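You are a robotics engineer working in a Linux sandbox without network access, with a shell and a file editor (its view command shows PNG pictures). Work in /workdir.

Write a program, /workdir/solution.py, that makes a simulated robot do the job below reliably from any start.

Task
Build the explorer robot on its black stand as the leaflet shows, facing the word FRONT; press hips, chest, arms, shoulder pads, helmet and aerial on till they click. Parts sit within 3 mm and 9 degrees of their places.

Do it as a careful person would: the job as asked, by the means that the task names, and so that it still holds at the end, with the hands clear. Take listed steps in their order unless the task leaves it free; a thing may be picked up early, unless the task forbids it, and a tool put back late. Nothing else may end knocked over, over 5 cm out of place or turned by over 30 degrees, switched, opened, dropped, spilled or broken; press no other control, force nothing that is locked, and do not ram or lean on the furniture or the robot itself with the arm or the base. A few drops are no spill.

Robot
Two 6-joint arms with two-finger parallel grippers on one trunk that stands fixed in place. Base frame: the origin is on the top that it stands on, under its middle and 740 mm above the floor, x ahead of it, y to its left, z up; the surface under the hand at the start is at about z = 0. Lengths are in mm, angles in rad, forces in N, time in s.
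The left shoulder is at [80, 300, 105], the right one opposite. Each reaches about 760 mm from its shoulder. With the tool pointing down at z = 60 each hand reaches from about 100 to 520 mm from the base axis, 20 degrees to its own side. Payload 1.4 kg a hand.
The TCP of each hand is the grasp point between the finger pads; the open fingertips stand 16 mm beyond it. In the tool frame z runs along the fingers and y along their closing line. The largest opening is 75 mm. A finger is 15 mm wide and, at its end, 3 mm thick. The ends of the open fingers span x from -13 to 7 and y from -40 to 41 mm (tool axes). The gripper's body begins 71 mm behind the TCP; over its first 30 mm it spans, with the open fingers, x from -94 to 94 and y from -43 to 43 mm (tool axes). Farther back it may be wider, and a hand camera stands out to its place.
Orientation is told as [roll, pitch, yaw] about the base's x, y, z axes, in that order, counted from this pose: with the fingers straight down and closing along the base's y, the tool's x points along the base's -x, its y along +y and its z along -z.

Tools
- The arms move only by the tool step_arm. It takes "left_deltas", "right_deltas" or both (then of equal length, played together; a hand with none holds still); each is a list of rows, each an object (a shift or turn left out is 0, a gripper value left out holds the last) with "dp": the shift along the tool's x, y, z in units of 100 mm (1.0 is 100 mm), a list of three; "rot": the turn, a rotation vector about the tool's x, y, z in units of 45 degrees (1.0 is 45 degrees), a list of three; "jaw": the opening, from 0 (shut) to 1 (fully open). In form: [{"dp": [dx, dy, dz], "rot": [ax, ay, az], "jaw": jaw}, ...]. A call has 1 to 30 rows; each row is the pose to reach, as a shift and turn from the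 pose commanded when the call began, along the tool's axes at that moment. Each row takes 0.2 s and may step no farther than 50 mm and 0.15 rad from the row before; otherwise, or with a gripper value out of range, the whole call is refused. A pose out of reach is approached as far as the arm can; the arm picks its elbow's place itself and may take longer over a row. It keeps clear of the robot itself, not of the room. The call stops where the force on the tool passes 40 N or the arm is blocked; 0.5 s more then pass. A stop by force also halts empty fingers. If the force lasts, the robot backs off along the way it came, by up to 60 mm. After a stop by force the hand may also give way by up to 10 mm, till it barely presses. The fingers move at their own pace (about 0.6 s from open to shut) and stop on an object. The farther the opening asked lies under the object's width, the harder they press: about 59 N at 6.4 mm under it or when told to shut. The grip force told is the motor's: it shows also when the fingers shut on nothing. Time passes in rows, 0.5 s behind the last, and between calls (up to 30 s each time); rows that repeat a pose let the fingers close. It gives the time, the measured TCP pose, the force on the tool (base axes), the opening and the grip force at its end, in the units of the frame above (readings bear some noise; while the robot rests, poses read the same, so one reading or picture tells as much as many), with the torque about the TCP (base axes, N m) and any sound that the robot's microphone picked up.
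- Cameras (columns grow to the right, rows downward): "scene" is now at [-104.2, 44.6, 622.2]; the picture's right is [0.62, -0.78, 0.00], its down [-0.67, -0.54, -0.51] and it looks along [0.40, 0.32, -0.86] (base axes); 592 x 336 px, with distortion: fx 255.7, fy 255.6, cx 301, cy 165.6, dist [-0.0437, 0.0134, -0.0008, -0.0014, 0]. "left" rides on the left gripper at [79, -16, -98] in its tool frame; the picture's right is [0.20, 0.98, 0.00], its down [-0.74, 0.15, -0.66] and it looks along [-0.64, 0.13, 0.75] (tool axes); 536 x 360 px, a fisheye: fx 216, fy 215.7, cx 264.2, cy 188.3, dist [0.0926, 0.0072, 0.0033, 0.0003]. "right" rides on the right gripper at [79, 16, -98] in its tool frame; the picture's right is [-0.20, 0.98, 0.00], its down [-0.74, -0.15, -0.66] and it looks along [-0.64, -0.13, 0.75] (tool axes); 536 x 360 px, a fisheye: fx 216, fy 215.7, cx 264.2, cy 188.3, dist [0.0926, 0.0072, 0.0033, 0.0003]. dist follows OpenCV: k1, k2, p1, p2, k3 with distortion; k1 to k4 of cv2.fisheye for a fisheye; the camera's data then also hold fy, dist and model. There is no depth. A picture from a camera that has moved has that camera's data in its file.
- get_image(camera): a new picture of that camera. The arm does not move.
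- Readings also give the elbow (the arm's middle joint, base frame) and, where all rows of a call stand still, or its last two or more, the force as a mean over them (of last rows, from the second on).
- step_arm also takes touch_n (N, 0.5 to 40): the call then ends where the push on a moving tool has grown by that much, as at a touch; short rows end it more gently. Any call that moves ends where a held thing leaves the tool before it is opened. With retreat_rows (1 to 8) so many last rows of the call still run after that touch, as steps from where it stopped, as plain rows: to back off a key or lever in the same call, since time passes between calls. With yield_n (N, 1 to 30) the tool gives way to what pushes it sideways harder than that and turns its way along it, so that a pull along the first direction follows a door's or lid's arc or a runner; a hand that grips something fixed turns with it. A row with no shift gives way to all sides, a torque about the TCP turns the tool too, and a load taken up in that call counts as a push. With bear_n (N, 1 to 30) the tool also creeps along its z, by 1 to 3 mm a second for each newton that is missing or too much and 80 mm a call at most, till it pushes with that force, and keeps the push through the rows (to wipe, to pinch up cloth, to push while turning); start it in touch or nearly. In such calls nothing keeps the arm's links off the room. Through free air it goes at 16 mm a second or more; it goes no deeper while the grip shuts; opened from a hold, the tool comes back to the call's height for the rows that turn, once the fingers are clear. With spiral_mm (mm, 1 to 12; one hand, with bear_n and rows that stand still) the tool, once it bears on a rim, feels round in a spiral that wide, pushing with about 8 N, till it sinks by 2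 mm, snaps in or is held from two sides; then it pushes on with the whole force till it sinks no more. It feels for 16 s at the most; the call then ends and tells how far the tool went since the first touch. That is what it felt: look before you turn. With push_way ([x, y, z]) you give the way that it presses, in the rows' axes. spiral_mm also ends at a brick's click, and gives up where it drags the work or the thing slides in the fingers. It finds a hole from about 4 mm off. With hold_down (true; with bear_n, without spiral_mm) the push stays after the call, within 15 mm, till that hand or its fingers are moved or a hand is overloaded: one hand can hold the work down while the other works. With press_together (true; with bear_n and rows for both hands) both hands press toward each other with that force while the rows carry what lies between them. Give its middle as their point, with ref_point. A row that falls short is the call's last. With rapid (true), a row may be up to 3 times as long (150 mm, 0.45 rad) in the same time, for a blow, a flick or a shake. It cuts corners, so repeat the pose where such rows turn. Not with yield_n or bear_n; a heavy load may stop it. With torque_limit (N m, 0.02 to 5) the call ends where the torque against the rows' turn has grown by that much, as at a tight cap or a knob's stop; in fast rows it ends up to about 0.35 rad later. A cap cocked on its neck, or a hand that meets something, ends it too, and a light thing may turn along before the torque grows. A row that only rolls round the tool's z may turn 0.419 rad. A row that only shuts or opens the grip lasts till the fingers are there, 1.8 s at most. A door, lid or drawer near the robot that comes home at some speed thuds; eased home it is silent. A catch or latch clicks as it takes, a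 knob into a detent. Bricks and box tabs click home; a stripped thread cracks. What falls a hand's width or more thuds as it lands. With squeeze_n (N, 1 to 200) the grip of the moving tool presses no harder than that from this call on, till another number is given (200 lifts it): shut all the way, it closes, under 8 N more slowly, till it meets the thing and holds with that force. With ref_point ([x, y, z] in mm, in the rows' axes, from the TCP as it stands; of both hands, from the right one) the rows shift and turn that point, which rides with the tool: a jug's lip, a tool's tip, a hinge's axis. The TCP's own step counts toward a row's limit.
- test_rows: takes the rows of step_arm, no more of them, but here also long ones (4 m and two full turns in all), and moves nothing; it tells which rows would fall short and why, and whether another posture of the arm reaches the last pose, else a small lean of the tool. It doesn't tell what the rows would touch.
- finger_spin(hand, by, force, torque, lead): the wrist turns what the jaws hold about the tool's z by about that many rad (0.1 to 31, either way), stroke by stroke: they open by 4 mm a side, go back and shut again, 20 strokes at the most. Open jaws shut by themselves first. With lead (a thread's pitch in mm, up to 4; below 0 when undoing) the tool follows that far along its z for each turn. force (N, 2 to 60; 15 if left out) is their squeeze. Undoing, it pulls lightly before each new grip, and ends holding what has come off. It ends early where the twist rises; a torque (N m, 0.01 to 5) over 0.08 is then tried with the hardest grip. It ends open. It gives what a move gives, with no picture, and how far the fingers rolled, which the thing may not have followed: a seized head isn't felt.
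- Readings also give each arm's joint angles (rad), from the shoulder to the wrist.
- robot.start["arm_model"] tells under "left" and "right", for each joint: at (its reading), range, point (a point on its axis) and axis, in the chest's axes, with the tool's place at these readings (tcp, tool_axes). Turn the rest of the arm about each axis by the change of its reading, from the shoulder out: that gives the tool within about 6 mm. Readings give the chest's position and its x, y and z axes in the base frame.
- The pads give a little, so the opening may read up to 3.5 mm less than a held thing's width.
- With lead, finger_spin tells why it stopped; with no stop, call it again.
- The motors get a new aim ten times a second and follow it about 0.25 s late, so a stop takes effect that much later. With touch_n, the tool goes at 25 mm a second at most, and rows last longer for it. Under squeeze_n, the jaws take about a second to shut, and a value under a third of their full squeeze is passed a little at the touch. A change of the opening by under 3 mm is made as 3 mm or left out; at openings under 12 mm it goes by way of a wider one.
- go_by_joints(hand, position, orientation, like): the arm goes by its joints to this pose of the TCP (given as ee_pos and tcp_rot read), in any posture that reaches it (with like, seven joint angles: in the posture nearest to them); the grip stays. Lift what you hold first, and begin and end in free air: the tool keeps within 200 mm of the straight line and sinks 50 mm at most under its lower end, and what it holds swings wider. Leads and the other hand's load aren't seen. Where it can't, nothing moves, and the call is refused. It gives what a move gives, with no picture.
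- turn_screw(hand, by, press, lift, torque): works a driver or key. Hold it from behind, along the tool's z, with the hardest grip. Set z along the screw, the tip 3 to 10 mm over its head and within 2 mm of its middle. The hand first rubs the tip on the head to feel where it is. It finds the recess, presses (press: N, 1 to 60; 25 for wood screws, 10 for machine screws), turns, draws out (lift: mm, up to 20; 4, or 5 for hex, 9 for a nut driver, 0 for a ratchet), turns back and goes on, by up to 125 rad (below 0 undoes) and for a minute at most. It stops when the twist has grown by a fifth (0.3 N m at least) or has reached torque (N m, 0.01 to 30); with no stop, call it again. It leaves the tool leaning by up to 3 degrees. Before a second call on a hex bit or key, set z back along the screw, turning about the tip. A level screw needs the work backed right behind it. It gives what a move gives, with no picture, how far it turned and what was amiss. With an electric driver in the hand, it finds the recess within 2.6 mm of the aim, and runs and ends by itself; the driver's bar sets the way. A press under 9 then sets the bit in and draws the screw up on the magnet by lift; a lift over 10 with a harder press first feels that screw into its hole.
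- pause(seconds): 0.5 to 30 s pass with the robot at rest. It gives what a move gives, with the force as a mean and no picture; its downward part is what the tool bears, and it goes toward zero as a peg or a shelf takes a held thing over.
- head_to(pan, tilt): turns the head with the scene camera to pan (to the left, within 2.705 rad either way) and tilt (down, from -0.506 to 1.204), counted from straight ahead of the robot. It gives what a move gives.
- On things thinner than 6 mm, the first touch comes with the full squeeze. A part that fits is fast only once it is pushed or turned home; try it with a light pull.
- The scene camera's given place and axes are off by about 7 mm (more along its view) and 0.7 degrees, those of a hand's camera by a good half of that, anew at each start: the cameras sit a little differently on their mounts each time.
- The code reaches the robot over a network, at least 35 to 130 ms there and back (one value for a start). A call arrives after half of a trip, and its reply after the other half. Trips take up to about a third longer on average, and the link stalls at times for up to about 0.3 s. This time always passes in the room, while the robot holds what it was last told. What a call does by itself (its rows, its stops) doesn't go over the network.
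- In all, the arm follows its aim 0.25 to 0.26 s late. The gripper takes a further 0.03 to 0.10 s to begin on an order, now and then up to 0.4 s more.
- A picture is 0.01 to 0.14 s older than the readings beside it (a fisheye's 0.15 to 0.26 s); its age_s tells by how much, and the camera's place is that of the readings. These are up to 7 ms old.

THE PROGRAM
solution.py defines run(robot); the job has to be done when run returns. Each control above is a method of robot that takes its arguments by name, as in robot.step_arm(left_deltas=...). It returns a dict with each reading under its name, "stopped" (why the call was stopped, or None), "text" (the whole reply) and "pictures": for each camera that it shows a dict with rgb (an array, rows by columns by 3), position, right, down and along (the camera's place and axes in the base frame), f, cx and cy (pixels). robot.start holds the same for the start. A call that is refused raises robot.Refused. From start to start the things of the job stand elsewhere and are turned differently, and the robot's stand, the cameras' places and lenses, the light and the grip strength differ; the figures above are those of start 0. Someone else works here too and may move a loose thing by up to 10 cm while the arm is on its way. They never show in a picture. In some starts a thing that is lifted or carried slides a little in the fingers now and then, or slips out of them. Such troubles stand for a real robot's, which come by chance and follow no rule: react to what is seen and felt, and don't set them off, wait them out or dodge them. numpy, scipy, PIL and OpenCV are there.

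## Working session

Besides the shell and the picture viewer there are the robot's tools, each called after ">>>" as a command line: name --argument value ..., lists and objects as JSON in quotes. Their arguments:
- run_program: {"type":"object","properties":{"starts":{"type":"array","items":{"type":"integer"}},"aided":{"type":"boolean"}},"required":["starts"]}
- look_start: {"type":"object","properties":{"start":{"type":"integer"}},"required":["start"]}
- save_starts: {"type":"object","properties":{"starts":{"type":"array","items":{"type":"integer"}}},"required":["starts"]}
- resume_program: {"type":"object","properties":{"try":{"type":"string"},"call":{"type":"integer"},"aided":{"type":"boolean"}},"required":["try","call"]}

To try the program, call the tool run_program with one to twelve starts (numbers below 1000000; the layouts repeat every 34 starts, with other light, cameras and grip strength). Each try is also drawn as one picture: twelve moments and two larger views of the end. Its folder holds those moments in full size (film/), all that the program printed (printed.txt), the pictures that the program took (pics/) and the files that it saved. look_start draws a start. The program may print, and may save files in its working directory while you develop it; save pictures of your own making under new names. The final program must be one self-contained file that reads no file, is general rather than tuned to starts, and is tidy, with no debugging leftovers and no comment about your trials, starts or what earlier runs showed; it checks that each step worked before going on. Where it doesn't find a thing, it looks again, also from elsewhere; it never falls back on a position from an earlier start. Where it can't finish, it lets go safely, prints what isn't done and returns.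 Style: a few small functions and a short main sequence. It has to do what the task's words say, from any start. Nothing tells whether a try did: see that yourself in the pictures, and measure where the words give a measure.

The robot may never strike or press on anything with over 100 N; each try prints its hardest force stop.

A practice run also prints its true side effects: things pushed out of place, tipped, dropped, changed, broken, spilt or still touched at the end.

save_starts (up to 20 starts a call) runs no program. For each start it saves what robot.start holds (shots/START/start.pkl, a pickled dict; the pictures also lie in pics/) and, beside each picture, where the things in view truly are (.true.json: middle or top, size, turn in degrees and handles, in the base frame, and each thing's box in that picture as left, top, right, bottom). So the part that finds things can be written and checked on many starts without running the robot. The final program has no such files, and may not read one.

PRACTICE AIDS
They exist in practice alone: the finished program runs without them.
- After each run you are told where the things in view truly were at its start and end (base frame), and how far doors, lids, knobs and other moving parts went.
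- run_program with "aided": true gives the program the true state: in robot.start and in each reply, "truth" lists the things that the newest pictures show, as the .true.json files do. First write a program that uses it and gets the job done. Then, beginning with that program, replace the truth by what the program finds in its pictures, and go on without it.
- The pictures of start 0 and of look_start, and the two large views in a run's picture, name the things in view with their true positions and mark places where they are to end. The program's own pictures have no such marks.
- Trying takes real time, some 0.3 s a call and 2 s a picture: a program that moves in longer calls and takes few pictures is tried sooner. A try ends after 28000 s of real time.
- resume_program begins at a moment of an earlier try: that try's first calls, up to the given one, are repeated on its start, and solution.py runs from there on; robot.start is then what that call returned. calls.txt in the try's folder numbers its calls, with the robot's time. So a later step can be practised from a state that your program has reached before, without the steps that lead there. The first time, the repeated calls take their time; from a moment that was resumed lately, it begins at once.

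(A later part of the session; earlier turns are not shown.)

```bash
cd /workdir && cat bench.py planner.py devrun.py pr.sh
```

```text
from plan import *

def note(*words):
    print(*[np.round(w, 2) if isinstance(w, (float, np.ndarray)) else w for w in words])

def about_base(azimuth, radius, z, pitch, twist=0, roll=0):
    return pose(tool(azimuth, pitch, roll) @ rz(np.radians(twist)), rz(np.radians(azimuth)) @ [radius, 0, 0] + [60, 300, z])

# Tool poses about the arm's base from which its camera sees the whole work area.
SURVEY = np.array([(8, 290, 185, 14, 0, 0), (-12, 250, 185, 12, 10, 0), (-38, 240, 185, 12, -10, 8), (-62, 300, 170, 10, 15, -8),
                   (-72, 190, 140, 0, 0, 0), (-45, 140, 130, 0, -20, 0), (-5, 150, 135, 0, -30, 10), (28, 250, 180, 12, -25, 0),
                   (34, 400, 180, 20, -30, -10), (22, 480, 195, 34, 0, 0), (6, 440, 200, 30, 15, 8), (-20, 360, 205, 22, 45, 0)])

class Seat:
    """A part's place on the thing that takes it."""

    def __init__(self, kind, support, offset, entry, click, facing):
        self.kind, self.support, self.offset, self.entry, self.click, self.facing = kind, support, offset, entry, click, facing

    def at(self, height=0.0):
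        """The part's pose so high above its place; within the play of its peg it faces as the stand does."""
        T = self.support.pose @ pose(p=self.offset)
        return lifted(T @ pose(rz(np.clip(difference(self.facing.pose, T)[5], -.07, .07))), height)

    def height_of(self, thing):
        """How high above this place a thing is that has started on its peg or in its hole; else None."""
        x, y, z = apply(inv(self.at()) @ thing.pose, self.kind.mouth) - self.kind.mouth
        return z if thing.kind is self.kind and thing.upright and np.hypot(x, y) < 5 and -15 < z < self.entry - 3 else None

class Bench:
    """What stands where, and the arm's ways between it."""

    def __init__(self, robot):
        self.arm, self.dice = Arm(robot), np.random.default_rng(0)
        self.things, self.built, self.held, self.in_hand, self.stale = [], [], None, None, False

    def all(self, kind):
        return [t for t in self.things if t.kind is kind]

    def loose(self):
        return [t for t in self.things if t.kind.grips and t not in self.built and t is not self.held]

    def seat(self):
        """The place of the next part."""
        kind, support, *fit = STEPS[len(self.built)]
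        stand = self.all(STAND)[0]
        return Seat(kind, stand if support is None else self.built[support], *fit, stand)

    def obstacles(self, *but):
        return [(t.shape, t.pose) for t in self.things if t not in but and t is not self.held] + [(BODY, self.arm.cal.trunk())]

    def near(self, thing, pics):
        return in_the_way(self.obstacles(thing), thing.shape, thing.pose, pics)

    def travel(self, T, opening=None):
        arm = self.arm
        arm.fix = np.eye(4)
        goal = arm.joints(T)
        load = self.held and (self.held.shape, self.in_hand)
        way = route(arm, goal, max(arm.width, opening or 0), self.obstacles(), load) if margin(goal) > 0 else None
        if way is None:
            raise Trouble("no free way")
        path = []
        for a, b in zip([arm.q] + way, way):
            n = int(np.abs(b - a) @ [500, 500, 400, 250, 200, 120] / 45) + 1
            path += [a + (b - a) * k / n for k in range(1, n + 1)]
        arm.follow(path, opening)

    def look(self):
        """A picture; where it shows bare table in a thing's place, the bench is marked for a new survey."""
        pic = self.arm.look()
        for thing in self.loose():
            uv, _, _, area = pixels_over(pic, thing.shape, thing.pose, 200)
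            if len(uv) * area > 200 and np.median(likeness(sample(pic.tints, uv)[:, None], np.array([MAT, WOOD]), 1).max(1)) > .6:
                note("  gone?", thing.kind.name, len(uv) * area)
                self.stale = True
        return pic

    def first_survey(self):
        arm, pics = self.arm, []
        arm.follow([raised(arm.q, height) for height in (140, 160, 180)], rest=0)
        for k, place in enumerate(SURVEY):
            arm.follow([ik(about_base(*place))], (50, 25, 8, 35, 75)[k % 5])
            pics.append(arm.snap())
        self.take_stock(arm.calibrate(pics), False)

    def survey(self, pics):
        """Looks over the work area again, from other places than before, adding to these pictures."""
        arm = self.arm
        nearer = lambda place: np.linalg.norm(about_base(*place)[:3, 3] - arm.tool()[:3, 3])
        for place in np.roll(SURVEY, -np.argmin([nearer(place) for place in SURVEY]), 0):
            for _ in range(12):
                T = arm.cal.trunk() @ about_base(*place + self.dice.uniform(-1, 1, 6) * [10, 50, 25, 8, 25, 10])
                q = arm.joints(T)
                if margin(q) > .05 and clearance(arm, q, OPEN, self.obstacles(), far=31) > 30:
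                    self.travel(T, self.dice.choice([5, 40, OPEN]))
                    pics.append(arm.look())
                    break
        self.take_stock(pics, True)

    def take_stock(self, pics, fallen, doubted=None):
        """Keeps the things that the pictures still show in their places, and looks for all others."""
        self.stale = False
        body = [(BODY, self.arm.cal.trunk())]
        scene = Scene(pics, body + [(t.shape, t.pose) for t in self.built])
        was, self.things = self.things, list(self.built)
        for thing in was:
            if thing not in self.built and (thing.kind is LEAFLET or thing not in (doubted or was) or scene.confirms(thing, was)):
                self.things.append(scene.add(thing))
        if not self.all(STAND):
            self.things += scene.find([STAND], 80, 6)
        if self.all(STAND) and not self.all(LEAFLET):
            self.things += scene.find_leaflet(self.all(STAND)[0])
        if fallen and self.all(STAND) and (seat := self.seat()).kind in self.missing():
            self.things += scene.find_among(seat.kind, [seat.at(height) for height in np.arange(0, seat.entry, 3)])
        self.things += scene.find([kind for kind in self.missing() if kind not in (STAND, LEAFLET, FLAG, LANTERN)])
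        for rack, kind in itertools.product(self.all(RACK), {FLAG, LANTERN} & set(self.missing())):
            self.things += scene.find_among(kind, [rack.pose @ pose(rz(yaw), (0, y, RACK_FLOOR)) for y in (-32, 32)
                                                   for yaw in np.radians(np.arange(0, 360 / kind.turns, 15))])
        if fallen:
            self.things += scene.find([kind for kind in self.missing() if kind.grips], 16, 12, True)
        for thing in set(self.loose()) - set(was) if self.all(STAND) else ():
            if thing.upright:
                period = 2 * np.pi / thing.kind.turns
                thing.pose = thing.pose @ pose(rz(period * np.rint(difference(self.all(STAND)[0].pose, thing.pose)[5] / period)))
        note("found", len(self.things), "missing", [kind.name for kind in self.missing()])

    def missing(self):
        kinds = [STAND, LEAFLET, RACK] + [step[0] for step in STEPS]
        for thing in self.things:
            kinds.remove(thing.kind)
        return kinds
from bench import *

Plan = namedtuple("Plan", "cost first last width opening before ending goal")

def cheapest_chain(costs):
    """Costs are by pose (the start, the end, then any places on the table) and grasp. Gives the cost of the best way
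    from start to end, and its pairs of pose and grasp. If there are places, it leads over one to three of them."""
    to_go, layers, ways = costs[1], [], []
    for _ in range(3 if len(costs) > 2 else 1):
        if len(costs) > 2:
            leaving = costs[2:] + to_go
            arriving = costs[2:] + leaving.min(1)[:, None] + 10
            layers.insert(0, (arriving.argmin(0), leaving.argmin(1)))
            to_go = arriving.min(0)
        k = (costs[0] + to_go).argmin()
        total, way = costs[0, k] + to_go[k], [(0, k)]
        for place_of, grasp_from in layers:
            n = place_of[k]
            way += [(n + 2, k), (n + 2, grasp_from[n])]
            k = grasp_from[n]
        ways.append((total, way + [(1, k)]))
    return min(ways)

class Planner(Bench):
    """Chooses grasps, and places on the table where a part can be gripped anew."""

    def access(self, thing, at, G, width):
        """How the open hand gets at a thing that stands at a pose: cost, opening and the pose that it comes from."""
        others, T = self.obstacles(thing), at @ G
        q = self.arm.joints(T)
        for extra, need, cost in ((26, 5, 0), (16, 3, 1), (10, 1.5, 4)):
            opening = min(width + extra, OPEN)
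            if margin(q) > .04 and clearance(self.arm, q, opening, others, floor=need - 1, far=need + .1) > need:
                before = way_out(self.arm, T, opening, others + [(thing.shape, at)], 1.4)
                if before is not None:
                    return cost, opening, before

    def release(self, thing, seat, G, width):
        """How far above its seat a part held thus has to be let go: cost and height."""
        others = self.obstacles(thing)
        free = lambda h: clearance(self.arm, self.arm.joints(seat.at(h) @ G), width + 8, others, far=6)
        poses = [seat.at() @ G, seat.at(seat.entry + 20) @ G, seat.at(seat.entry + 20) @ seat.kind.lean @ G]
        if comfort(self.arm, np.array(poses)).max() == np.inf or free(seat.entry) < 2:
            return None
        for height in range(0, 1 if seat.click else min(53, int(seat.entry) - 6), 4):
            gap = free(height)
            if gap > (4 if height > 8 else 1.5) and way_out(self.arm, seat.at(height) @ G, width + 8, others, 1.4) is not None:
                return height / 15 + (6 - gap), height

    def choose(self, thing, end, finish, limit, places=()):
        """The first move of the best way that brings a thing to the pose end, where finish(G, width) has to agree to the grasp."""
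        holds, spins, poses = grasps(thing.kind), thing.kind.spins, [thing.pose, end, *places]
        plain = np.array([g.G for g in holds])
        costs = np.array([[comfort(self.arm, T @ S @ plain) for S in spins] for T in poses], np.float32)
        costs += [g.drawback / 2 for g in holds]
        costs[1] *= 2 if places else 1
        least, found = costs.min(1), {}
        while len(found) < 4000:
            total, way = cheapest_chain(least)
            way = [(n, costs[n, :, k].argmin(), k) for n, k in way]
            unchecked = [link for link in way[-1:] + way if link not in found]
            if total > limit:
                return None
            if not unchecked:
                (_, i, k), (n, j, _) = way[:2]
                return Plan(total, spins[i] @ plain[k], spins[j] @ plain[k], holds[k].width, *found[way[0]][1:], found[way[1]][1], poses[n])
            n, i, k = link = unchecked[0]
            G, width = spins[i] @ plain[k], holds[k].width
            found[link] = holds[k].fits and (finish(G, width) if n == 1 else self.access(thing, poses[n], G, width))
            costs[link if holds[k].fits else (..., k)] += found[link][0] - (1 if places else .2) if found[link] else np.inf
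            least[:, k] = costs[:, :, k].min(1)

    def plan_mount(self, thing, seat, limit=50):
        return self.choose(thing, seat.at(seat.entry), lambda G, width: self.release(thing, seat, G, width), limit)

    def plan_move(self, thing, goal, limit=50):
        return self.choose(thing, goal, lambda G, width: self.access(thing, goal, G, width), limit)

    def plan_regrasp(self, thing, limit=120):
        """The move to a place on the table from which the thing will be easier to mount."""
        later, places = self.imagined(self.turn_of(thing), thing), self.places(thing)
        seat = later.seat()
        return places and self.choose(thing, seat.at(seat.entry), lambda G, width: later.release(thing, seat, G, width), limit, places)

    def spots(self, thing):
        """A few free places in front of the arm, the roomiest and handiest first."""
        trunk, found, spots = self.arm.cal.trunk(), [], []
        for radius, azimuth in itertools.product(range(170, 460, 35), range(-45, 44, 8)):
            p = np.r_[apply(trunk, about_base(azimuth, radius, 0, 0)[:3, 3])[:2], MAT_TOP]
            column = p + [[0, 0, z] for z in (5, 30, 60, 120, 160)]
            room = min(shape.gap(T, column).min() for shape, T in self.obstacles(thing)) - thing.shape.radius
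            if room > 8:
                found.append((min(room, 60) / 15 - abs(radius - 270) / 60 - abs(azimuth) / 20, tuple(p)))
        for _, spot in sorted(found, reverse=True):
            if all(np.linalg.norm(np.subtract(spot, other)) > 60 for other in spots):
                spots.append(spot)
        return spots[:4]

    def places(self, thing):
        """Poses in which the thing could be set down; one that stands is kept standing."""
        kind, spots = thing.kind, self.spots(thing)
        rests = [T for T, lean in kind.rests if (lean > .15 if T[2, 2] > .99 else lean > .11 and not thing.upright)][:8]
        return [pose(rz(yaw), spot) @ pose(p=-apply(T, kind.shape.middle) * [1, 1, 0]) @ T for spot in spots for T in rests
                for yaw in np.radians(np.arange(0, 360 / (kind.turns if T[2, 2] > .99 else 1), 20))]

    def imagined(self, steps, thing, alone=False):
        """The bench as it will be when so many steps are done; if alone, without loose parts but this thing."""
        twin = copy.copy(self)
        twin.things, twin.built = list(self.things), list(self.built)
        while len(twin.built) < steps:
            part = Thing(twin.seat().kind, twin.seat().at())
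            used = [t for t in twin.loose() if t.kind is part.kind and t is not thing][:1]
            twin.things = [t for t in twin.things if t not in used] + [part]
            twin.built.append(part)
        twin.things = [t for t in twin.things if not alone or t is thing or t not in twin.loose()]
        return twin

    def turn_of(self, thing):
        return next(k for k in range(len(self.built), len(STEPS)) if STEPS[k][0] is thing.kind)

    def bearing(self, point):
        """Azimuth (degrees) and distance of a point from the arm's base."""
        x, y, _ = apply(inv(self.arm.cal.trunk()), point) - BASE
        return np.degrees(np.arctan2(y, x)), np.hypot(x, y)

    def radius(self, thing):
        return self.bearing(thing.middle)[1]

    def way_to(self, thing, limit=14):
        """A grasp that lifts the thing, or else a pinch that draws it nearer."""
        return self.choose(thing, thing.pose, lambda G, width: (0, 0), limit) or (self.radius(thing) > 450 and self.pinch(thing, limit))

    def pinches(self, thing):
        """Tool poses, up to the very end of the arm's reach, that catch some of a thing between the fingertips."""
        x, y, _ = thing.middle - apply(self.arm.cal.trunk(), BASE)
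        filling, found = apply(thing.pose, thing.kind.inside), []
        for slant, lean, twist, height in itertools.product((0, -7, 7, -14, 14), range(44, 68, 3), range(0, -36, -5), range(8, 34, 3)):
            R = tool(np.degrees(np.arctan2(y, x)) + slant, lean) @ rz(np.radians(twist))
            poses = np.array([pose(R, thing.middle * [1, 1, 0] + height * Z - R @ [1, 0, 14.7])] * 17)
            poses[:, :3, 3] += np.outer(range(10, -24, -2), unit(R[:, 2] * [1, 1, 0]))
            for T in poses[ik(inv(self.arm.cal.trunk()) @ poses)[:, 2] - self.arm.cal.x[2] > .38][:1]:
                local = apply(inv(T), filling)
                caught = local[(np.abs(local[:, 0]) < 4.5) & (np.abs(local[:, 2] - 3) < 10)]
                if len(caught) > 30:
                    low, high = np.percentile(caught, [3, 97], axis=0)
                    cost = max(0, 15 - (high - low)[2]) + 12 * abs(R[2, 1]) + max(0, 8 - (high - low)[0]) + abs(slant) / 14
                    found.append((cost, T @ pose(p=Y * (low + high)[1] / 2), (high - low)[1]))
        return sorted(found, key=lambda option: option[0])

    def pinch(self, thing, limit):
        """The best free pinch; the plan's last pose is where the tool draws the thing to."""
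        arm = self.arm
        free = lambda q, opening, others, need: margin(q) > .05 and clearance(arm, q, opening, others, far=need + .1, floor=need - 2) > need
        for cost, T, width in self.pinches(thing):
            if cost < limit and width < OPEN - 20 and free(arm.joints(T), width + 20, self.obstacles(), 2):
                way = between(T, pose(p=-140 * unit(T[:3, 2] * [1, 1, 0])) @ T, 14.1)
                way = list(itertools.takewhile(lambda U: free(arm.joints(lifted(U, 2)), width + 20, self.obstacles(thing), 4), way))
                before = way_out(arm, T, width + 20, self.obstacles(), 2)
                if before is not None and len(way) > 4:
                    return Plan(cost, inv(thing.pose) @ T, inv(thing.pose) @ way[-2], width, width + 20, before, None, None)

    def blocker(self, thing):
        """The nearest loose part that keeps the hand from a thing."""
        plan = self.imagined(len(self.built), thing, True).way_to(thing, 25)
        poses = [thing.pose @ plan.first, thing.pose @ plan.last, plan.before] if plan else []
        blockers = [t for t in self.loose() if t is not thing
                    and any(clearance(self.arm, self.arm.joints(T), plan.opening, [(t.shape, t.pose)], floor=20) < 6 for T in poses)]
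        return min(blockers, key=self.radius, default=None)
import sys, os, json, pickle, time, traceback
sys.path.insert(0,'/workdir')
from job import *
np.set_printoptions(precision=2,suppress=True,linewidth=200)
KINDS={'purple boot':BOOT,'white shin':SHIN,'grey thigh':THIGH,'black waist':WAIST,'blue air tank':TANK,'grey backpack':BACKPACK,'flag':FLAG,'yellow lantern':LANTERN,
 'white hip block':HIPS,'purple chest':CHEST,'orange shoulder pad':PAD,'white helmet':HELMET,'orange aerial':AERIAL,'figure stand':STAND}
LEAF=LEAFLET
def from_truth(n):
    out=[]
    for t in json.load(open(f'/workdir/runs/007_start{n}/truth.json')):
        k=KINDS.get(t['name'])
        if t['name']=='white arm': k=LEFT_ARM if t['centre'][0]<330 else RIGHT_ARM
        yaw=t['yaw']
        if k is None and t['name']!='leaflet': continue
        if t['name']=='leaflet': k=LEAF; yaw=t['yaw']
        R=rz(np.radians(yaw)); T=pose(R,np.array(t['centre'])-R@k.shape.middle); T[2,3]=t['foot_top_z'][0]+.3
        out.append(Thing(k,T))
        if k is LANTERN: out.append(Thing(RACK,pose(R,[*(np.array(t['centre'])+R@[0,32,0])[:2],0])))
    return out
class Logger:
    def __init__(s,robot): s.r=robot; s.start=robot.start; s.log=[]
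    def __getattr__(s,name):
        f=getattr(s.r,name)
        def g(**kw):
            r=f(**kw); s.log.append((name,kw,{k:v for k,v in r.items() if k!='pictures'})); return r
        return g
ALL={k.name:k for k in list(globals().values()) if isinstance(k,Kind)}
class Pk(pickle.Pickler):
    def persistent_id(s,o):
        if isinstance(o,Kind): return ('k',o.name)
        if isinstance(o,Shape):
            for k in ALL.values():
                if k.shape is o: return ('s',k.name)
        if isinstance(o,Logger): return ('r',0)
class Un(pickle.Unpickler):
    def persistent_load(s,i): return s.robot if i[0]=='r' else ALL[i[1]] if i[0]=='k' else ALL[i[1]].shape
SHOTS=[]; CUR={}
_look=Arm.look
def logged(self):
    job=CUR['job']; p=_look(self); c=copy.copy(p); c.rgb=p.rgb.astype(np.uint8); c.tints=None
    SHOTS.append((c,[(t.kind.name,t.pose.copy()) for t in job.things],job.held and job.held.kind.name,job.in_hand,len(job.arm.robot.log))); return p
Arm.look=logged
def save_state(job,step):
    Pk(open(f'state{step}.pkl','wb')).dump(job); print('%d %s (call %d)'%(step,STEPS[step][0].name,len(job.arm.robot.log)+CUR.get('base',0)))
def resume(robot,run,step,base):
    import glob
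    u=Un(open(glob.glob(f'/workdir/runs/{run:03d}_*')[0]+f'/state{step}.pkl','rb')); u.robot=Logger(robot); job=CUR['job']=u.load(); CUR['base']=base; return job
def setup(robot):
    job=CUR['job']=Job(Logger(robot))
    job.first_survey()
    return job
def gauge(job,truth):
    t=next(t for t in truth if t['name']=='figure stand'); R=rz(np.radians(t['yaw'])); T=pose(R,np.array(t['centre'])-R@STAND.shape.middle); T[2,3]=MAT_TOP
    return T@inv(job.all(STAND)[0].pose)
def drive(robot,first=0,last=20,res=None):
    job=resume(robot,*res) if res else setup(robot)
    try:
        for step in range(first,last):
            save_state(job,step)
            if not job.complete(step): break
    except Exception: traceback.print_exc(file=sys.stdout)
    finish(job); print(' '*1500)
def finish(job):
    pickle.dump((SHOTS,job.arm.robot.log),open('log.pkl','wb'))
#!/bin/bash
# compact print of a run's log: pr.sh RUN [from-regex] [start] [to-regex]
f=$(ls -d /workdir/runs/$(printf %03d $1)_start${3}*|head -1)/printed.txt
sed -n "/${2:-.}/,/${4:-NEVER}/p" $f | sed 's/  */ /g; s/\[ /[/g; s/ \]/]/g; s/\(\[[^]]*\]\)/\1/g; s/\([0-9]\.[0-9]\)[0-9]\{2,\}/\1/g' | python3 -c "
import sys,re
for l in sys.stdin:
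    l=re.sub(r'\[([^\]\']*)\]',lambda m:'['+' '.join(('%.1f'%float(x)).replace('-0.0','0').replace('.0','') for x in m.group(1).split())+']' if re.fullmatch(r'[-0-9. e]*',m.group(1)) else m.group(0),l.rstrip())
    if l: print(l[:170])"
```

```bash
cd /workdir && cat scene.py fit.py shapes.py
```

```text
from parts import *


def pixels_over(pic, shape, T, most=np.inf):
    """The pixels (about most of them at the most) that a shape covers: place, distance, face, and the area that each stands for."""
    corners = pic.project(apply(T, shape.dots))
    low, high = np.maximum(corners.min(0), 0), np.minimum(corners.max(0), np.array(pic.rgb.shape[1::-1]) - 1)
    step = max(1, np.sqrt(np.maximum(high - low, 0).prod() / most))
    uv = np.stack(np.meshgrid(*[np.arange(np.ceil(a), b, step) for a, b in zip(low, high)]), -1).reshape(-1, 2)
    reach, face = shape.cast(T, pic.pose[:3, 3], pic.rays(uv) @ pic.pose[:3, :3].T)
    hit = reach < np.inf
    return uv[hit], reach[hit], face[hit], step ** 2

class View:
    """A picture with what is known in it: for each pixel how far off the known thing is, and how well it or the table explains the tint."""

    def __init__(self, pic, known):
        self.pic = pic
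        self.explained = np.maximum(likeness(pic.tints, MAT, 1), likeness(pic.tints, WOOD, 1))
        y, x = np.indices(self.explained.shape)
        self.depth = np.where(np.hypot(x - pic.centre[0], y - pic.centre[1]) > 1.2 * pic.focal[0], 0, 1e4).astype(np.float32)
        self.depth[[0, -1]] = self.depth[:, [0, -1]] = 0
        for shape, T in [*pic.blockers, *known]:
            self.cover(shape, T)

    def cover(self, shape, T):
        uv, reach, face, _ = pixels_over(self.pic, shape, T)
        x, y = uv.astype(int).T
        front = reach < self.depth[y, x]
        x, y, face = x[front], y[front], face[front]
        self.explained[y, x] = likeness(self.pic.tints[y, x], shape.paint[face], shape.planes[face, :3] @ T[2, :3])
        depth = np.full_like(self.depth, 1e4)
        depth[y, x] = reach[front]
        self.depth = np.minimum(self.depth, cv2.erode(depth, np.ones((5, 5), np.uint8)))

    def index(self, uv):
        return tuple(np.clip(np.rint(uv[..., k]).astype(int), 0, self.depth.shape[1 - k] - 1) for k in (1, 0))

    def sees(self, points):
        """Whether nothing known hides the points, and their pixels."""
        at = self.index(self.pic.project(points))
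        return self.depth[at] > np.linalg.norm(points - self.pic.pose[:3, 3], axis=-1), at

    def gain(self, shape, T, shifts=np.zeros((1, 3)), most=300):
        """For each shift of a shape: how many pixels' worth it explains that nothing else does, and how many of its pixels show."""
        uv, reach, face, area = pixels_over(self.pic, shape, T, most)
        middle = apply(T, shape.middle)
        at = self.index(uv + (self.pic.project(middle + shifts) - self.pic.project(middle))[:, None])
        shown = (self.depth[at] > reach) * area
        like = likeness(self.pic.tints[at], shape.paint[face], shape.planes[face, :3] @ T[2, :3])
        return np.array([(shown * (like - self.explained[at])).sum(1), shown.sum(1)])

def slid(shape, T, views, span, steps=6, most=300):
    """The level shift of T, within span, that explains the views best: gain and pose."""
    shifts = np.array([(x, y, 0) for x in range(-steps, steps + 1) for y in range(-steps, steps + 1)]) * span / steps
    gain = sum(view.gain(shape, T, shifts, most)[0] for view in views)
    return gain.max(), pose(p=shifts[gain.argmax()]) @ T

def spun(T, angle, pivot):
    return moved(T, np.r_[0, 0, 0, 0, 0, angle], pivot)

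def match(kinds, place, views, known, span, fallen):
    """The thing of one of these kinds that best explains the views about a place, and how well its pixels and edges agree."""
    rough = []
    for kind in kinds:
        for rest, _ in kind.rests if fallen else [(np.eye(4), 1)]:
            foot = apply(rest, kind.shape.dots)
            foot = foot[foot[:, 2] < 10].mean(0) * [1, 1, 0]
            tries = [slid(kind.shape, pose(rz(yaw), [*place[:2], MAT_TOP]) @ pose(p=-foot) @ rest, views[:4], span, 5, 200)
                     for yaw in np.radians(np.arange(0, 360 / (kind.turns if rest[2, 2] > .99 else 1), 18))]
            rough += [(gain, T, kind) for k, (gain, T) in enumerate(tries) if gain >= max(tries[k - 1][0], tries[k + 1 - len(tries)][0])]
    fine = []
    for gain, T, kind in sorted(rough, key=lambda r: -r[0])[:5]:
        if gain > max(r[0] for r in rough) * .7 > 0:
            thing = Thing(kind, T)
            fine.append((*settle(thing, views, known, span / 4), len(fine), thing))
    if not fine:
        return None, 0
    thing = max(fine)[-1]
    return thing, settle_any_way(thing, views, known, 3)

def settle_any_way(thing, views, known, span):
    """Like settle, but also tries the quarter turns that would make the thing look different. Gives how well the best agrees."""
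    count = 4 // min(thing.kind.turns, 4) if thing.upright else 1
    twins = [Thing(thing.kind, thing.pose @ pose(rz(k * np.pi / 2))) for k in range(count)]
    fits = np.array([settle(twin, views, known, span) for twin in twins])
    best = (fits[:, 0] * np.r_[1.02, np.ones(count - 1)]).argmax()
    thing.pose = twins[best].pose
    return fits[best, 1]

def settle(thing, views, known, span):
    """Fits a thing that stands about where it is thought to. Gives its gain, and how well its pixels and edges agree."""
    shape, pics = thing.shape, [view.pic for view in views]
    T = max([slid(shape, spun(thing.pose, a, thing.middle), views, span, 4) for a in (-.14, 0, .14)], key=lambda r: r[0])[1]
    others = in_the_way(known, shape, T, pics)
    thing.pose, share, _ = refine(shape, search(shape, T, pics, LEVEL, (4, 4, .2), others, steps=4), pics, thing.freedom, others)
    gain, area = sum(view.gain(shape, thing.pose, most=1500)[:, 0] for view in views)
    return gain * (share + .3), gain / (area + 1) * share

def in_the_way(known, shape, T, pics):
    """Those of the known shapes that may hide this one in the pictures."""
    way = np.vstack([np.linspace(pic.pose[:3, 3], apply(T, shape.middle), 20) for pic in pics])
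    return [(other, U) for other, U in known if other is not BODY and other.gap(U, way).min() < shape.radius]

class Scene:
    """Finds things in a set of posed pictures, one after the other, at the spots where no picture shows the table."""
    CELL = 3.0

    def __init__(self, pics, known):
        self.known = list(known)
        self.views = [View(pic, known) for pic in pics]
        x, y = np.meshgrid(np.arange(0, 860, self.CELL), np.arange(-210, 860, self.CELL))
        self.cells = np.dstack([x, y, np.full_like(x, 6)])

    def add(self, thing):
        self.known.append((thing.shape, thing.pose))
        for view in self.views:
            view.cover(thing.shape, thing.pose)
        return thing

    def unexplained(self):
        """For each cell, how sure the pictures are that something unknown stands there."""
        sights = [(view, *view.sees(self.cells)) for view in self.views]
        filled = np.min([np.where(shown, 1 - view.explained[at], 1) for view, shown, at in sights], 0)
        return filled * (sum(shown for _, shown, _ in sights) > (len(sights) > 3))

    def spots(self, size, count):
        """The middles of unexplained patches of about this size, the clearest first."""
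        known, untried = None, np.hypot(*(self.cells[..., :2] - [60, 300]).T).T < 800
        for _ in range(count):
            if known != len(self.known):
                known, filled = len(self.known), self.unexplained()
                clear = cv2.GaussianBlur(filled, (0, 0), size / 5 / self.CELL) - 1.5 * cv2.GaussianBlur(filled, (0, 0), (size + 25) / self.CELL)
            if (clear * untried).max() < .15:
                return
            place = self.cells.reshape(-1, 3)[(clear * untried).argmax()]
            yield place
            if known == len(self.known):
                untried &= np.linalg.norm(self.cells - place, axis=-1) > 25

    def views_of(self, place):
        around = place + np.array([[0, 0, 0], [12, 0, 10], [-12, 0, 10], [0, 12, 10], [0, -12, 10]])
        worth = [view.sees(around)[0].mean() ** 2 / np.linalg.norm(view.pic.pose[:3, 3] - place) for view in self.views]
        return [self.views[k] for k in np.argsort(worth)[:-7:-1] if worth[k] > 0]

    def confirms(self, thing, things):
        """Whether the thing still stands about where it did; its pose is measured anew."""
        twin, views = Thing(thing.kind, thing.pose), self.views_of(thing.middle)
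        others = [(t.shape, t.pose) for t in things if t is not thing]
        quality = settle(twin, views, others, 5)[1] if views else 1
        if DEBUG: print('    confirm', thing.kind.name, round(quality, 3))
        if quality > .07:
            thing.pose = twin.pose
        return quality > .07

    def find(self, kinds, size=22, tries=60, fallen=False):
        """Looks for one thing for each kind in the list; gives those that it finds."""
        missing, found, doubtful = list(kinds), [], []
        for place in self.spots(size, tries if kinds else 0):
            views = self.views_of(place)
            tints = np.vstack([view.pic.tints[view.sees(place + [[0, 0, 0], [0, 0, 8]])[1]] for view in views])[:, None]
            likely = [kind for kind in dict.fromkeys(missing) if likeness(tints, kind.paints).max(1).mean() > .2]
            thing, quality = match(likely, place, views, self.known, size, fallen)
            if DEBUG: print('   ', place[:2], len(views), len(likely), thing and thing.kind.name, round(quality, 3))
            if quality > .09:
                missing.remove(thing.kind); found.append(self.add(thing))
            elif quality > .05:
                doubtful.append((thing, views))
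            if not missing:
                return found
        for thing, views in doubtful:
            if thing.kind in missing and len(views) > min(2, len(self.views) - 1) and settle(thing, views, self.known, 4)[1] > .065:
                missing.remove(thing.kind); found.append(self.add(thing))
        return found

    def find_among(self, kind, poses):
        """Looks for a thing that can only have about one of these poses."""
        views = self.views_of(np.mean([apply(T, kind.shape.middle) for T in poses], 0))
        thing = Thing(kind, max(poses, key=lambda T: slid(kind.shape, T, views, 2, 1, 600)[0]) if views else None)
        quality = settle(thing, views, self.known, 1)[1] if views else 0
        if DEBUG: print('   ', kind.name, round(quality, 3))
        return [self.add(thing)] if quality > .06 else []

    def find_leaflet(self, stand):
        """The leaflet stands behind the stand: its foot is the straight edge of a wide unexplained patch."""
        filled = self.unexplained().astype(np.float32)
        inside = [(x, -84, 0) for x in range(-200, 201, 20)]
        outside = [(x, -108, 0) for x in range(-220, 221, 20)] + [(x, y, 0) for x in (-228, 228) for y in (-92, -86)] * 2
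        shifts = np.array([(x, y, 0) for x in range(-200, 201, 6) for y in range(140, 380, 5)])
        best = []
        for turn_by in np.radians(range(-16, 17, 2)):
            at = lambda points: apply(stand.pose, shifts[:, None] + np.array(points) @ rz(turn_by).T)[..., :2]
            level = lambda points: sample(filled, (at(points) - self.cells[0, 0, :2]) / self.CELL).mean(1)
            score = level(inside) - level(outside)
            best.append((score.max(), turn_by, tuple(shifts[score.argmax()])))
        score, turn_by, shift = max(best)
        pics, T = [view.pic for view in self.views], stand.pose @ pose(rz(turn_by), shift)
        for span in (24, 8):
            T = search(LEAFLET.shape, T, pics, LEVEL @ np.kron(np.eye(2), T[:3, :3].T), (span, span / 2, span / 600), [(stand.shape, stand.pose)])
        T, share, _ = refine(LEAFLET.shape, T, pics, STANDING, [(stand.shape, stand.pose)])
        if DEBUG: print('leaflet', score, share)
        return [self.add(Thing(LEAFLET, T))] if score > .5 else []
DEBUG = False
from shapes import *

class Outline:
    """Points on the edges of a shape that a picture can show, each with the paints expected on its two sides."""

    def __init__(self, shape, T, pic, others=(), spacing=3.0):
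        eye = pic.pose[:3, 3]; self.pic = pic; shape = pic.own or shape
        facing = shape.planes @ (inv(T) @ pic.pose[:, 3]) > 0
        a, b, f, g = shape.edges.T
        sharp = np.einsum("ij,ij->i", shape.planes[f, :3], shape.planes[g, :3]) < .9
        a, b, f, g = shape.edges[(facing[f] != facing[g]) | (facing[f] & sharp)].T
        corners = pic.project(apply(T, shape.points))
        count = np.minimum(np.linalg.norm(corners[a] - corners[b], axis=1) / spacing + .65, 60).astype(int)
        part = (np.arange(count.sum()) - np.repeat(np.cumsum(count) - count, count) + .5) / np.repeat(count, count)
        a, b, f = (np.repeat(v, count) for v in (a, b, f))
        P = apply(T, shape.points[a] + (shape.points[b] - shape.points[a]) * part[:, None])
        along = unit(shape.points[b] - shape.points[a]) @ T[:3, :3].T
        ray, far = unit(P - eye), np.linalg.norm(P - eye, axis=1)
        side = unit(np.cross(ray, along) + 1e-9)
        rays = unit(np.vstack([ray - side * .002, ray + side * .002]))
        reach, face = shape.cast(T, eye, rays)
        paint, own = np.where(reach < np.inf, shape.paint[face], ANY), reach < np.inf
        for other, U in [*others, *pic.blockers]:
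            d, k = other.cast(U, eye, rays)
            paint, own, reach = np.where(d < reach, other.paint[k], paint), own & (reach <= d), np.minimum(d, reach)
        reach, face, paint, own = (v.reshape(2, -1) for v in (reach, face, paint, own))
        mine = own & (shape.solid[face] == shape.solid[f])
        seen = mine.any(0) & (mine | (reach > far * .985)).all(0)
        flush = own.all(0) & (paint[0] == paint[1]) & ((shape.planes[face[0], :3] * shape.planes[face[1], :3]).sum(1) > .9)
        uv = pic.project(P)
        keep = seen & ~flush & pic.shows(uv)
        self.points, self.uv, self.paint, self.source = P[keep], uv[keep], paint[:, keep], (a[keep], b[keep], part[keep])
        step = pic.project(P + along * .1)[keep] - self.uv
        across = pic.project(P + side * .1)[keep] - self.uv
        self.normal = unit(step[:, ::-1] * [1, -1] + 1e-12)
        gain = (across * self.normal).sum(1) * 10
        self.normal *= np.sign(gain)[:, None]
        self.slope = side[keep] * np.abs(gain)[:, None]
        self.weight = np.where(self.paint[0] == self.paint[1], .3, 1.0)

    def motion(self, pivot):
        """Pixels that each edge point moves across its edge for a shift, and a turn about pivot, of the shape."""
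        return np.hstack([self.slope, np.cross(self.points - pivot, self.slope)])

    def profile(self, reach):
        """How well the picture shows each edge at half-pixel steps across it."""
        n = int(2 * reach); s = np.arange(-n - 5, n + 6) / 2
        uv = self.uv[:, None] + self.normal[:, None] * s[:, None]
        along = self.normal[:, None, ::-1] * [1, -1]
        c = sum(sample(self.pic.rgb, uv + k * along) for k in (-1, 0, 1)) / 3
        cut = lambda v, k: v[:, 5 + k:v.shape[1] - 5 + k]
        level = np.sqrt(cut(c, 0).sum(-1) + 30) * .8
        fine, wide = (np.linalg.norm(cut(c, k) - cut(c, -k), axis=-1) / level for k in (2, 5))
        peak = cut(np.pad(fine, ((0, 0), (5, 5)), "edge"), -2) + cut(np.pad(fine, ((0, 0), (5, 5)), "edge"), 2)
        strong = np.minimum(fine, wide) * np.clip(2 * fine / (peak + 1e-3), 0, 1.5) ** 2
        score = strong / (strong + 1.5)
        if self.pic.tints is not None:
            tints = sample(self.pic.tints, uv)
            for k, way in ((0, -4), (1, 4)):
                mine, facing = self.paint[k, :, None], self.paint[1 - k, :, None]
                like = likeness(cut(tints, way), np.where(mine == ANY, facing, mine))
                score *= np.where(mine == ANY, 1 - .5 * like * (facing != ANY), np.minimum(.15 + 1.4 * like, 1))
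        return score, fine

    def misses(self, reach):
        """Pixels from each edge point to the edge that the picture shows, and how far that can be trusted."""
        score, fine = self.profile(reach + .5)
        s = (np.arange(fine.shape[1]) - fine.shape[1] // 2) / 2
        l, m, r = fine[:, :-2], fine[:, 1:-1], fine[:, 2:]
        value = score[:, 1:-1] * (m >= l) * (m > r)
        i, k = np.arange(len(m)), (value / (1 + (s[1:-1] / reach) ** 2)).argmax(1)
        l, m, r = l[i, k], m[i, k], r[i, k]
        return s[1:-1][k] + np.clip((r - l) / (2 * m - l - r + 1e-6), -1, 1) / 4, value[i, k] * self.weight

def search(shape, T, pics, axes, spans, others=(), pivot=None, steps=7):
    """The best pose on a lattice about T; axes are the six-vectors of shift and turn along which it spans."""
    pivot = apply(T, shape.middle) if pivot is None else pivot
    lattice = np.stack(np.meshgrid(*[np.linspace(-s, s, 2 * steps + 1) for s in spans]), -1).reshape(-1, len(spans)) @ axes
    total = np.zeros(len(lattice))
    for pic in pics:
        line = Outline(shape, T, pic, others, 4.0)
        if len(line.uv):
            offset = np.rint(2 * line.motion(pivot) @ lattice.T).astype(int)
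            n = min(np.abs(offset).max() + 1, 120)
            score = line.profile(n / 2)[0]
            width = int(n / steps / 2) * 2 + 1
            score = cv2.blur(cv2.dilate(score, np.ones((1, width), np.uint8)), (width, 1))
            total += line.weight @ np.take_along_axis(score, np.clip(offset, -n, n) + n, 1)
    return moved(T, lattice[total.argmax()], pivot)

def refine(shape, T, pics, info, others=(), anchor=None, reaches=(3, 2, 1.5, 1.5)):
    """Fits the edges; info (6 by 6) ties the pose to anchor. Gives the pose, the share of edges found and their number."""
    anchor = T if anchor is None else anchor
    for reach in reaches:
        pivot = T[:3, 3]; J, e, w, full = [np.zeros((0, 6))], [[]], [[]], [[]]
        for pic in pics:
            line = Outline(shape, T, pic, others)
            if len(line.uv):
                miss, trust = line.misses(reach)
                J.append(line.motion(pivot)); e.append(miss); w.append(trust); full.append(line.weight)
        J, e, w, full = (np.concatenate(v) for v in (J, e, w, full))
        d, off = np.zeros(6), difference(anchor, T)
        for scale in (reach / 2, reach / 3, reach / 3):
            W = w / (1 + ((e - J @ d) / scale) ** 2) ** 2
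            d = np.linalg.solve(J.T * W @ J + info, J.T * W @ e + info @ off)
        T = moved(T, d, pivot)
    return T, float(W.sum() / (full.sum() + 3)), float(full.sum())

LEVEL = np.eye(6)[[0, 1, 5]]
STANDING = np.diag([1e-2, 1e-2, 1e4, 1e7, 1e7, 3.0])
LEANING = np.diag([1e-2, 1e-2, 3, 300, 300, 3.0])
from calib import *

# Each paint's tint on an upright face (log red/green, log blue/green, log brightness, all against the mat's colour)
# and how far hue and brightness stray from that.
TINTS = {"white": (0, -.03, .3, .07, .4), "grey": (-.04, -.02, -.15, .07, .35), "black": (-.03, .02, -.85, .08, .35),
         "purple": (.44, .7, -.2, .2, .6), "orange": (.52, -.58, -.25, .17, .6), "blue": (-.68, .19, -.3, .16, .6),
         "yellow": (.14, -.92, 0, .18, .6), "green": (-.27, -.56, -.25, .13, .6), "mat": (-.32, -.09, -.7, .07, .5),
         "wood": (.13, -.22, -.05, .055, .6), "visor": (-.5, .2, -.6, .3, .5), "hole": (0, 0, -1.3, .3, .6), "any": (0, 0, 0, 9, 9)}
PAINTS, PALETTE = list(TINTS), np.float32(list(TINTS.values()))
MAT, WOOD, HOLE, ANY = (PAINTS.index(name) for name in ("mat", "wood", "hole", "any"))

def likeness(tints, paint, rise=None):
    """From 0 to 1, how like a paint the tints are; rise is the upward part of the face's normal, if that is known."""
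    p = PALETTE[paint]
    shade = tints[..., 2] - p[..., 2] - .55 * (.5 if rise is None else rise)
    d = ((tints[..., 0] - p[..., 0]) ** 2 + (tints[..., 1] - p[..., 1]) ** 2) / p[..., 3] ** 2
    return (1 + (d + (shade / p[..., 4]) ** 2 * (.3 if rise is None else 1)) / 6) ** -2

def tint(pic, mat_colour):
    logs = np.log(cv2.GaussianBlur(pic.rgb, (0, 0), .7) / mat_colour * [.7, 1, .9] + .08)
    red, blue = logs[..., 0] - logs[..., 1], logs[..., 2] - logs[..., 1]
    red = np.where(pic.rgb[..., 0] > 245, np.maximum(red, np.minimum(-.6 * blue, .13)), red)
    pic.tints = np.dstack([red, blue, logs.mean(-1)]).astype(np.float32)

def ring(z, wx, wy, c=0.0, x=0.0, y=0.0):
    """Corners of a level rectangle, cut off by c."""
    a, b = wx / 2, wy / 2
    return [(x + i * u, y + j * v, z) for u, v in ([(a - c, b), (a, b - c)] if c else [(a, b)]) for i in (-1, 1) for j in (-1, 1)]

def disc(z, d, x=0.0, y=0.0):
    return [(x + d / 2 * np.cos(a), y + d / 2 * np.sin(a), z) for a in np.arange(16) * np.pi / 8]

def block(z0, z1, *size, **at):
    return ring(z0, *size, **at) + ring(z1, *size, **at)

def rod(z0, z1, d, **at):
    return disc(z0, d, **at) + disc(z1, d, **at)

def peg(z0, z1, w, tip, **at):
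    return block(z0, z1 - tip, w, w, **at) + ring(z1, w - 2 * tip * .6, w - 2 * tip * .6, **at)

class Shape:
    """A union of painted convex solids."""

    def __init__(self, *solids):
        self.solids = solids
        self.points = np.vstack([p for _, p in solids]).astype(float)
        planes, first, paint, edges, start = [], [], [], [], 0
        for name, points in solids:
            hull = ConvexHull(points)
            alike = (np.abs(hull.equations[:, None] - hull.equations) < [.02, .02, .02, .3]).all(-1)
            faces, face = np.unique(alike.argmax(1), return_inverse=True)
            for i, corners in enumerate(hull.simplices):
                for k, j in enumerate(hull.neighbors[i]):
                    if face[i] < face[j]:
                        edges.append([*np.delete(corners, k) + start, face[i] + len(planes), face[j] + len(planes)])
            first.append(len(planes)); planes += list(hull.equations[faces]); paint += [PAINTS.index(name)] * len(faces)
            start += len(points)
        self.planes, self.first, self.paint, self.edges = map(np.array, (planes, first, paint, edges))
        self.solid = np.searchsorted(self.first, np.arange(len(planes)), "right") - 1
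        self.low, self.high = self.points.min(0), self.points.max(0)
        ends = self.points[self.edges[:, :2]]
        dots = np.vstack([np.linspace(a, b, int(np.linalg.norm(b - a) / 7) + 2) for a, b in ends])
        self.dots = dots[np.unique(np.rint(dots / 3), axis=0, return_index=True)[1]]
        self.middle, self.radius = (self.low + self.high) / 2, np.linalg.norm(self.high - self.low) / 2

    def cast(self, T, origin, rays):
        """Distance along each ray to the shape standing at T (inf for a miss), and the face that it meets."""
        o, r = (origin - T[:3, 3]) @ T[:3, :3], rays @ T[:3, :3]
        reach, face = np.full(len(r), np.inf), np.zeros(len(r), int)
        v = self.middle - o
        near = np.nonzero(v @ v - np.maximum(r @ v, 0) ** 2 < self.radius ** 2)[0]
        if len(near):
            slope = (r[near] @ self.planes[:, :3].T).astype(np.float32) + np.float32(1e-9)
            t = -(self.planes[:, :3] @ o + self.planes[:, 3]).astype(np.float32) / slope
            enter = np.where(slope < 0, t, -np.inf)
            a = np.maximum.reduceat(enter, self.first, 1)
            a[(a > np.minimum.reduceat(np.where(slope > 0, t, np.inf), self.first, 1)) | (a < 0)] = np.inf
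            reach[near] = a.min(1)
            face[near] = np.where(self.solid == a.argmin(1)[:, None], enter, -np.inf).argmax(1)
        return reach, face

    def gap(self, T, points):
        """How far points lie outside the shape (at least); below zero inside."""
        local = (points - T[:3, 3]) @ T[:3, :3]
        return np.maximum.reduceat(local @ self.planes[:, :3].T + self.planes[:, 3], self.first, -1).min(-1)

FINGER = [(14.7, -3.8, 6.3, .1, 2.6), (8.7, -11, 6.1, .3, 3.8), (-6.3, -23.3, 6, .6, 5.9), (-23.3, -33.7, 8.6, .5, 9.1),
          (-46.3, -51, 9.4, 1.1, 17.4), (-63, -56, 11, 1, 24)]

def finger_solids(width, count):
    cuts = [[[(x, s * (width / 2 + gap + t), z) for x in (a, b) for t in (0, thick)] for z, a, b, gap, thick in FINGER] for s in (-1, 1)]
    return [("any", c[k] + c[k + 1]) for c in cuts for k in range(count)]

@lru_cache(100)
def gripper(width):
    """The fingers at an opening, and the body behind them, in the tool frame."""
    return Shape(*finger_solids(width, 5), ("any", block(-100, -63, 106, max(86, width + 50), x=-41)))

LENS = pose(np.array([[.203, -.738, -.643], [.979, .153, .133], [0, -.657, .754]]), (79, -16, -98))
WRIST = Shape(("any", apply(LENS, np.array(block(-24, 3, 24, 24)))), ("any", block(-135, -100, 76, 30, x=34, y=-16)),
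              ("any", rod(-200, -100, 72, x=-44)))
BODY = Shape(("any", rod(0, 150, 110, x=60, y=300)), ("any", block(0, 4, 76, 216, x=50, y=300)), ("any", rod(0, 600, 120, x=-12, y=-8)))
```

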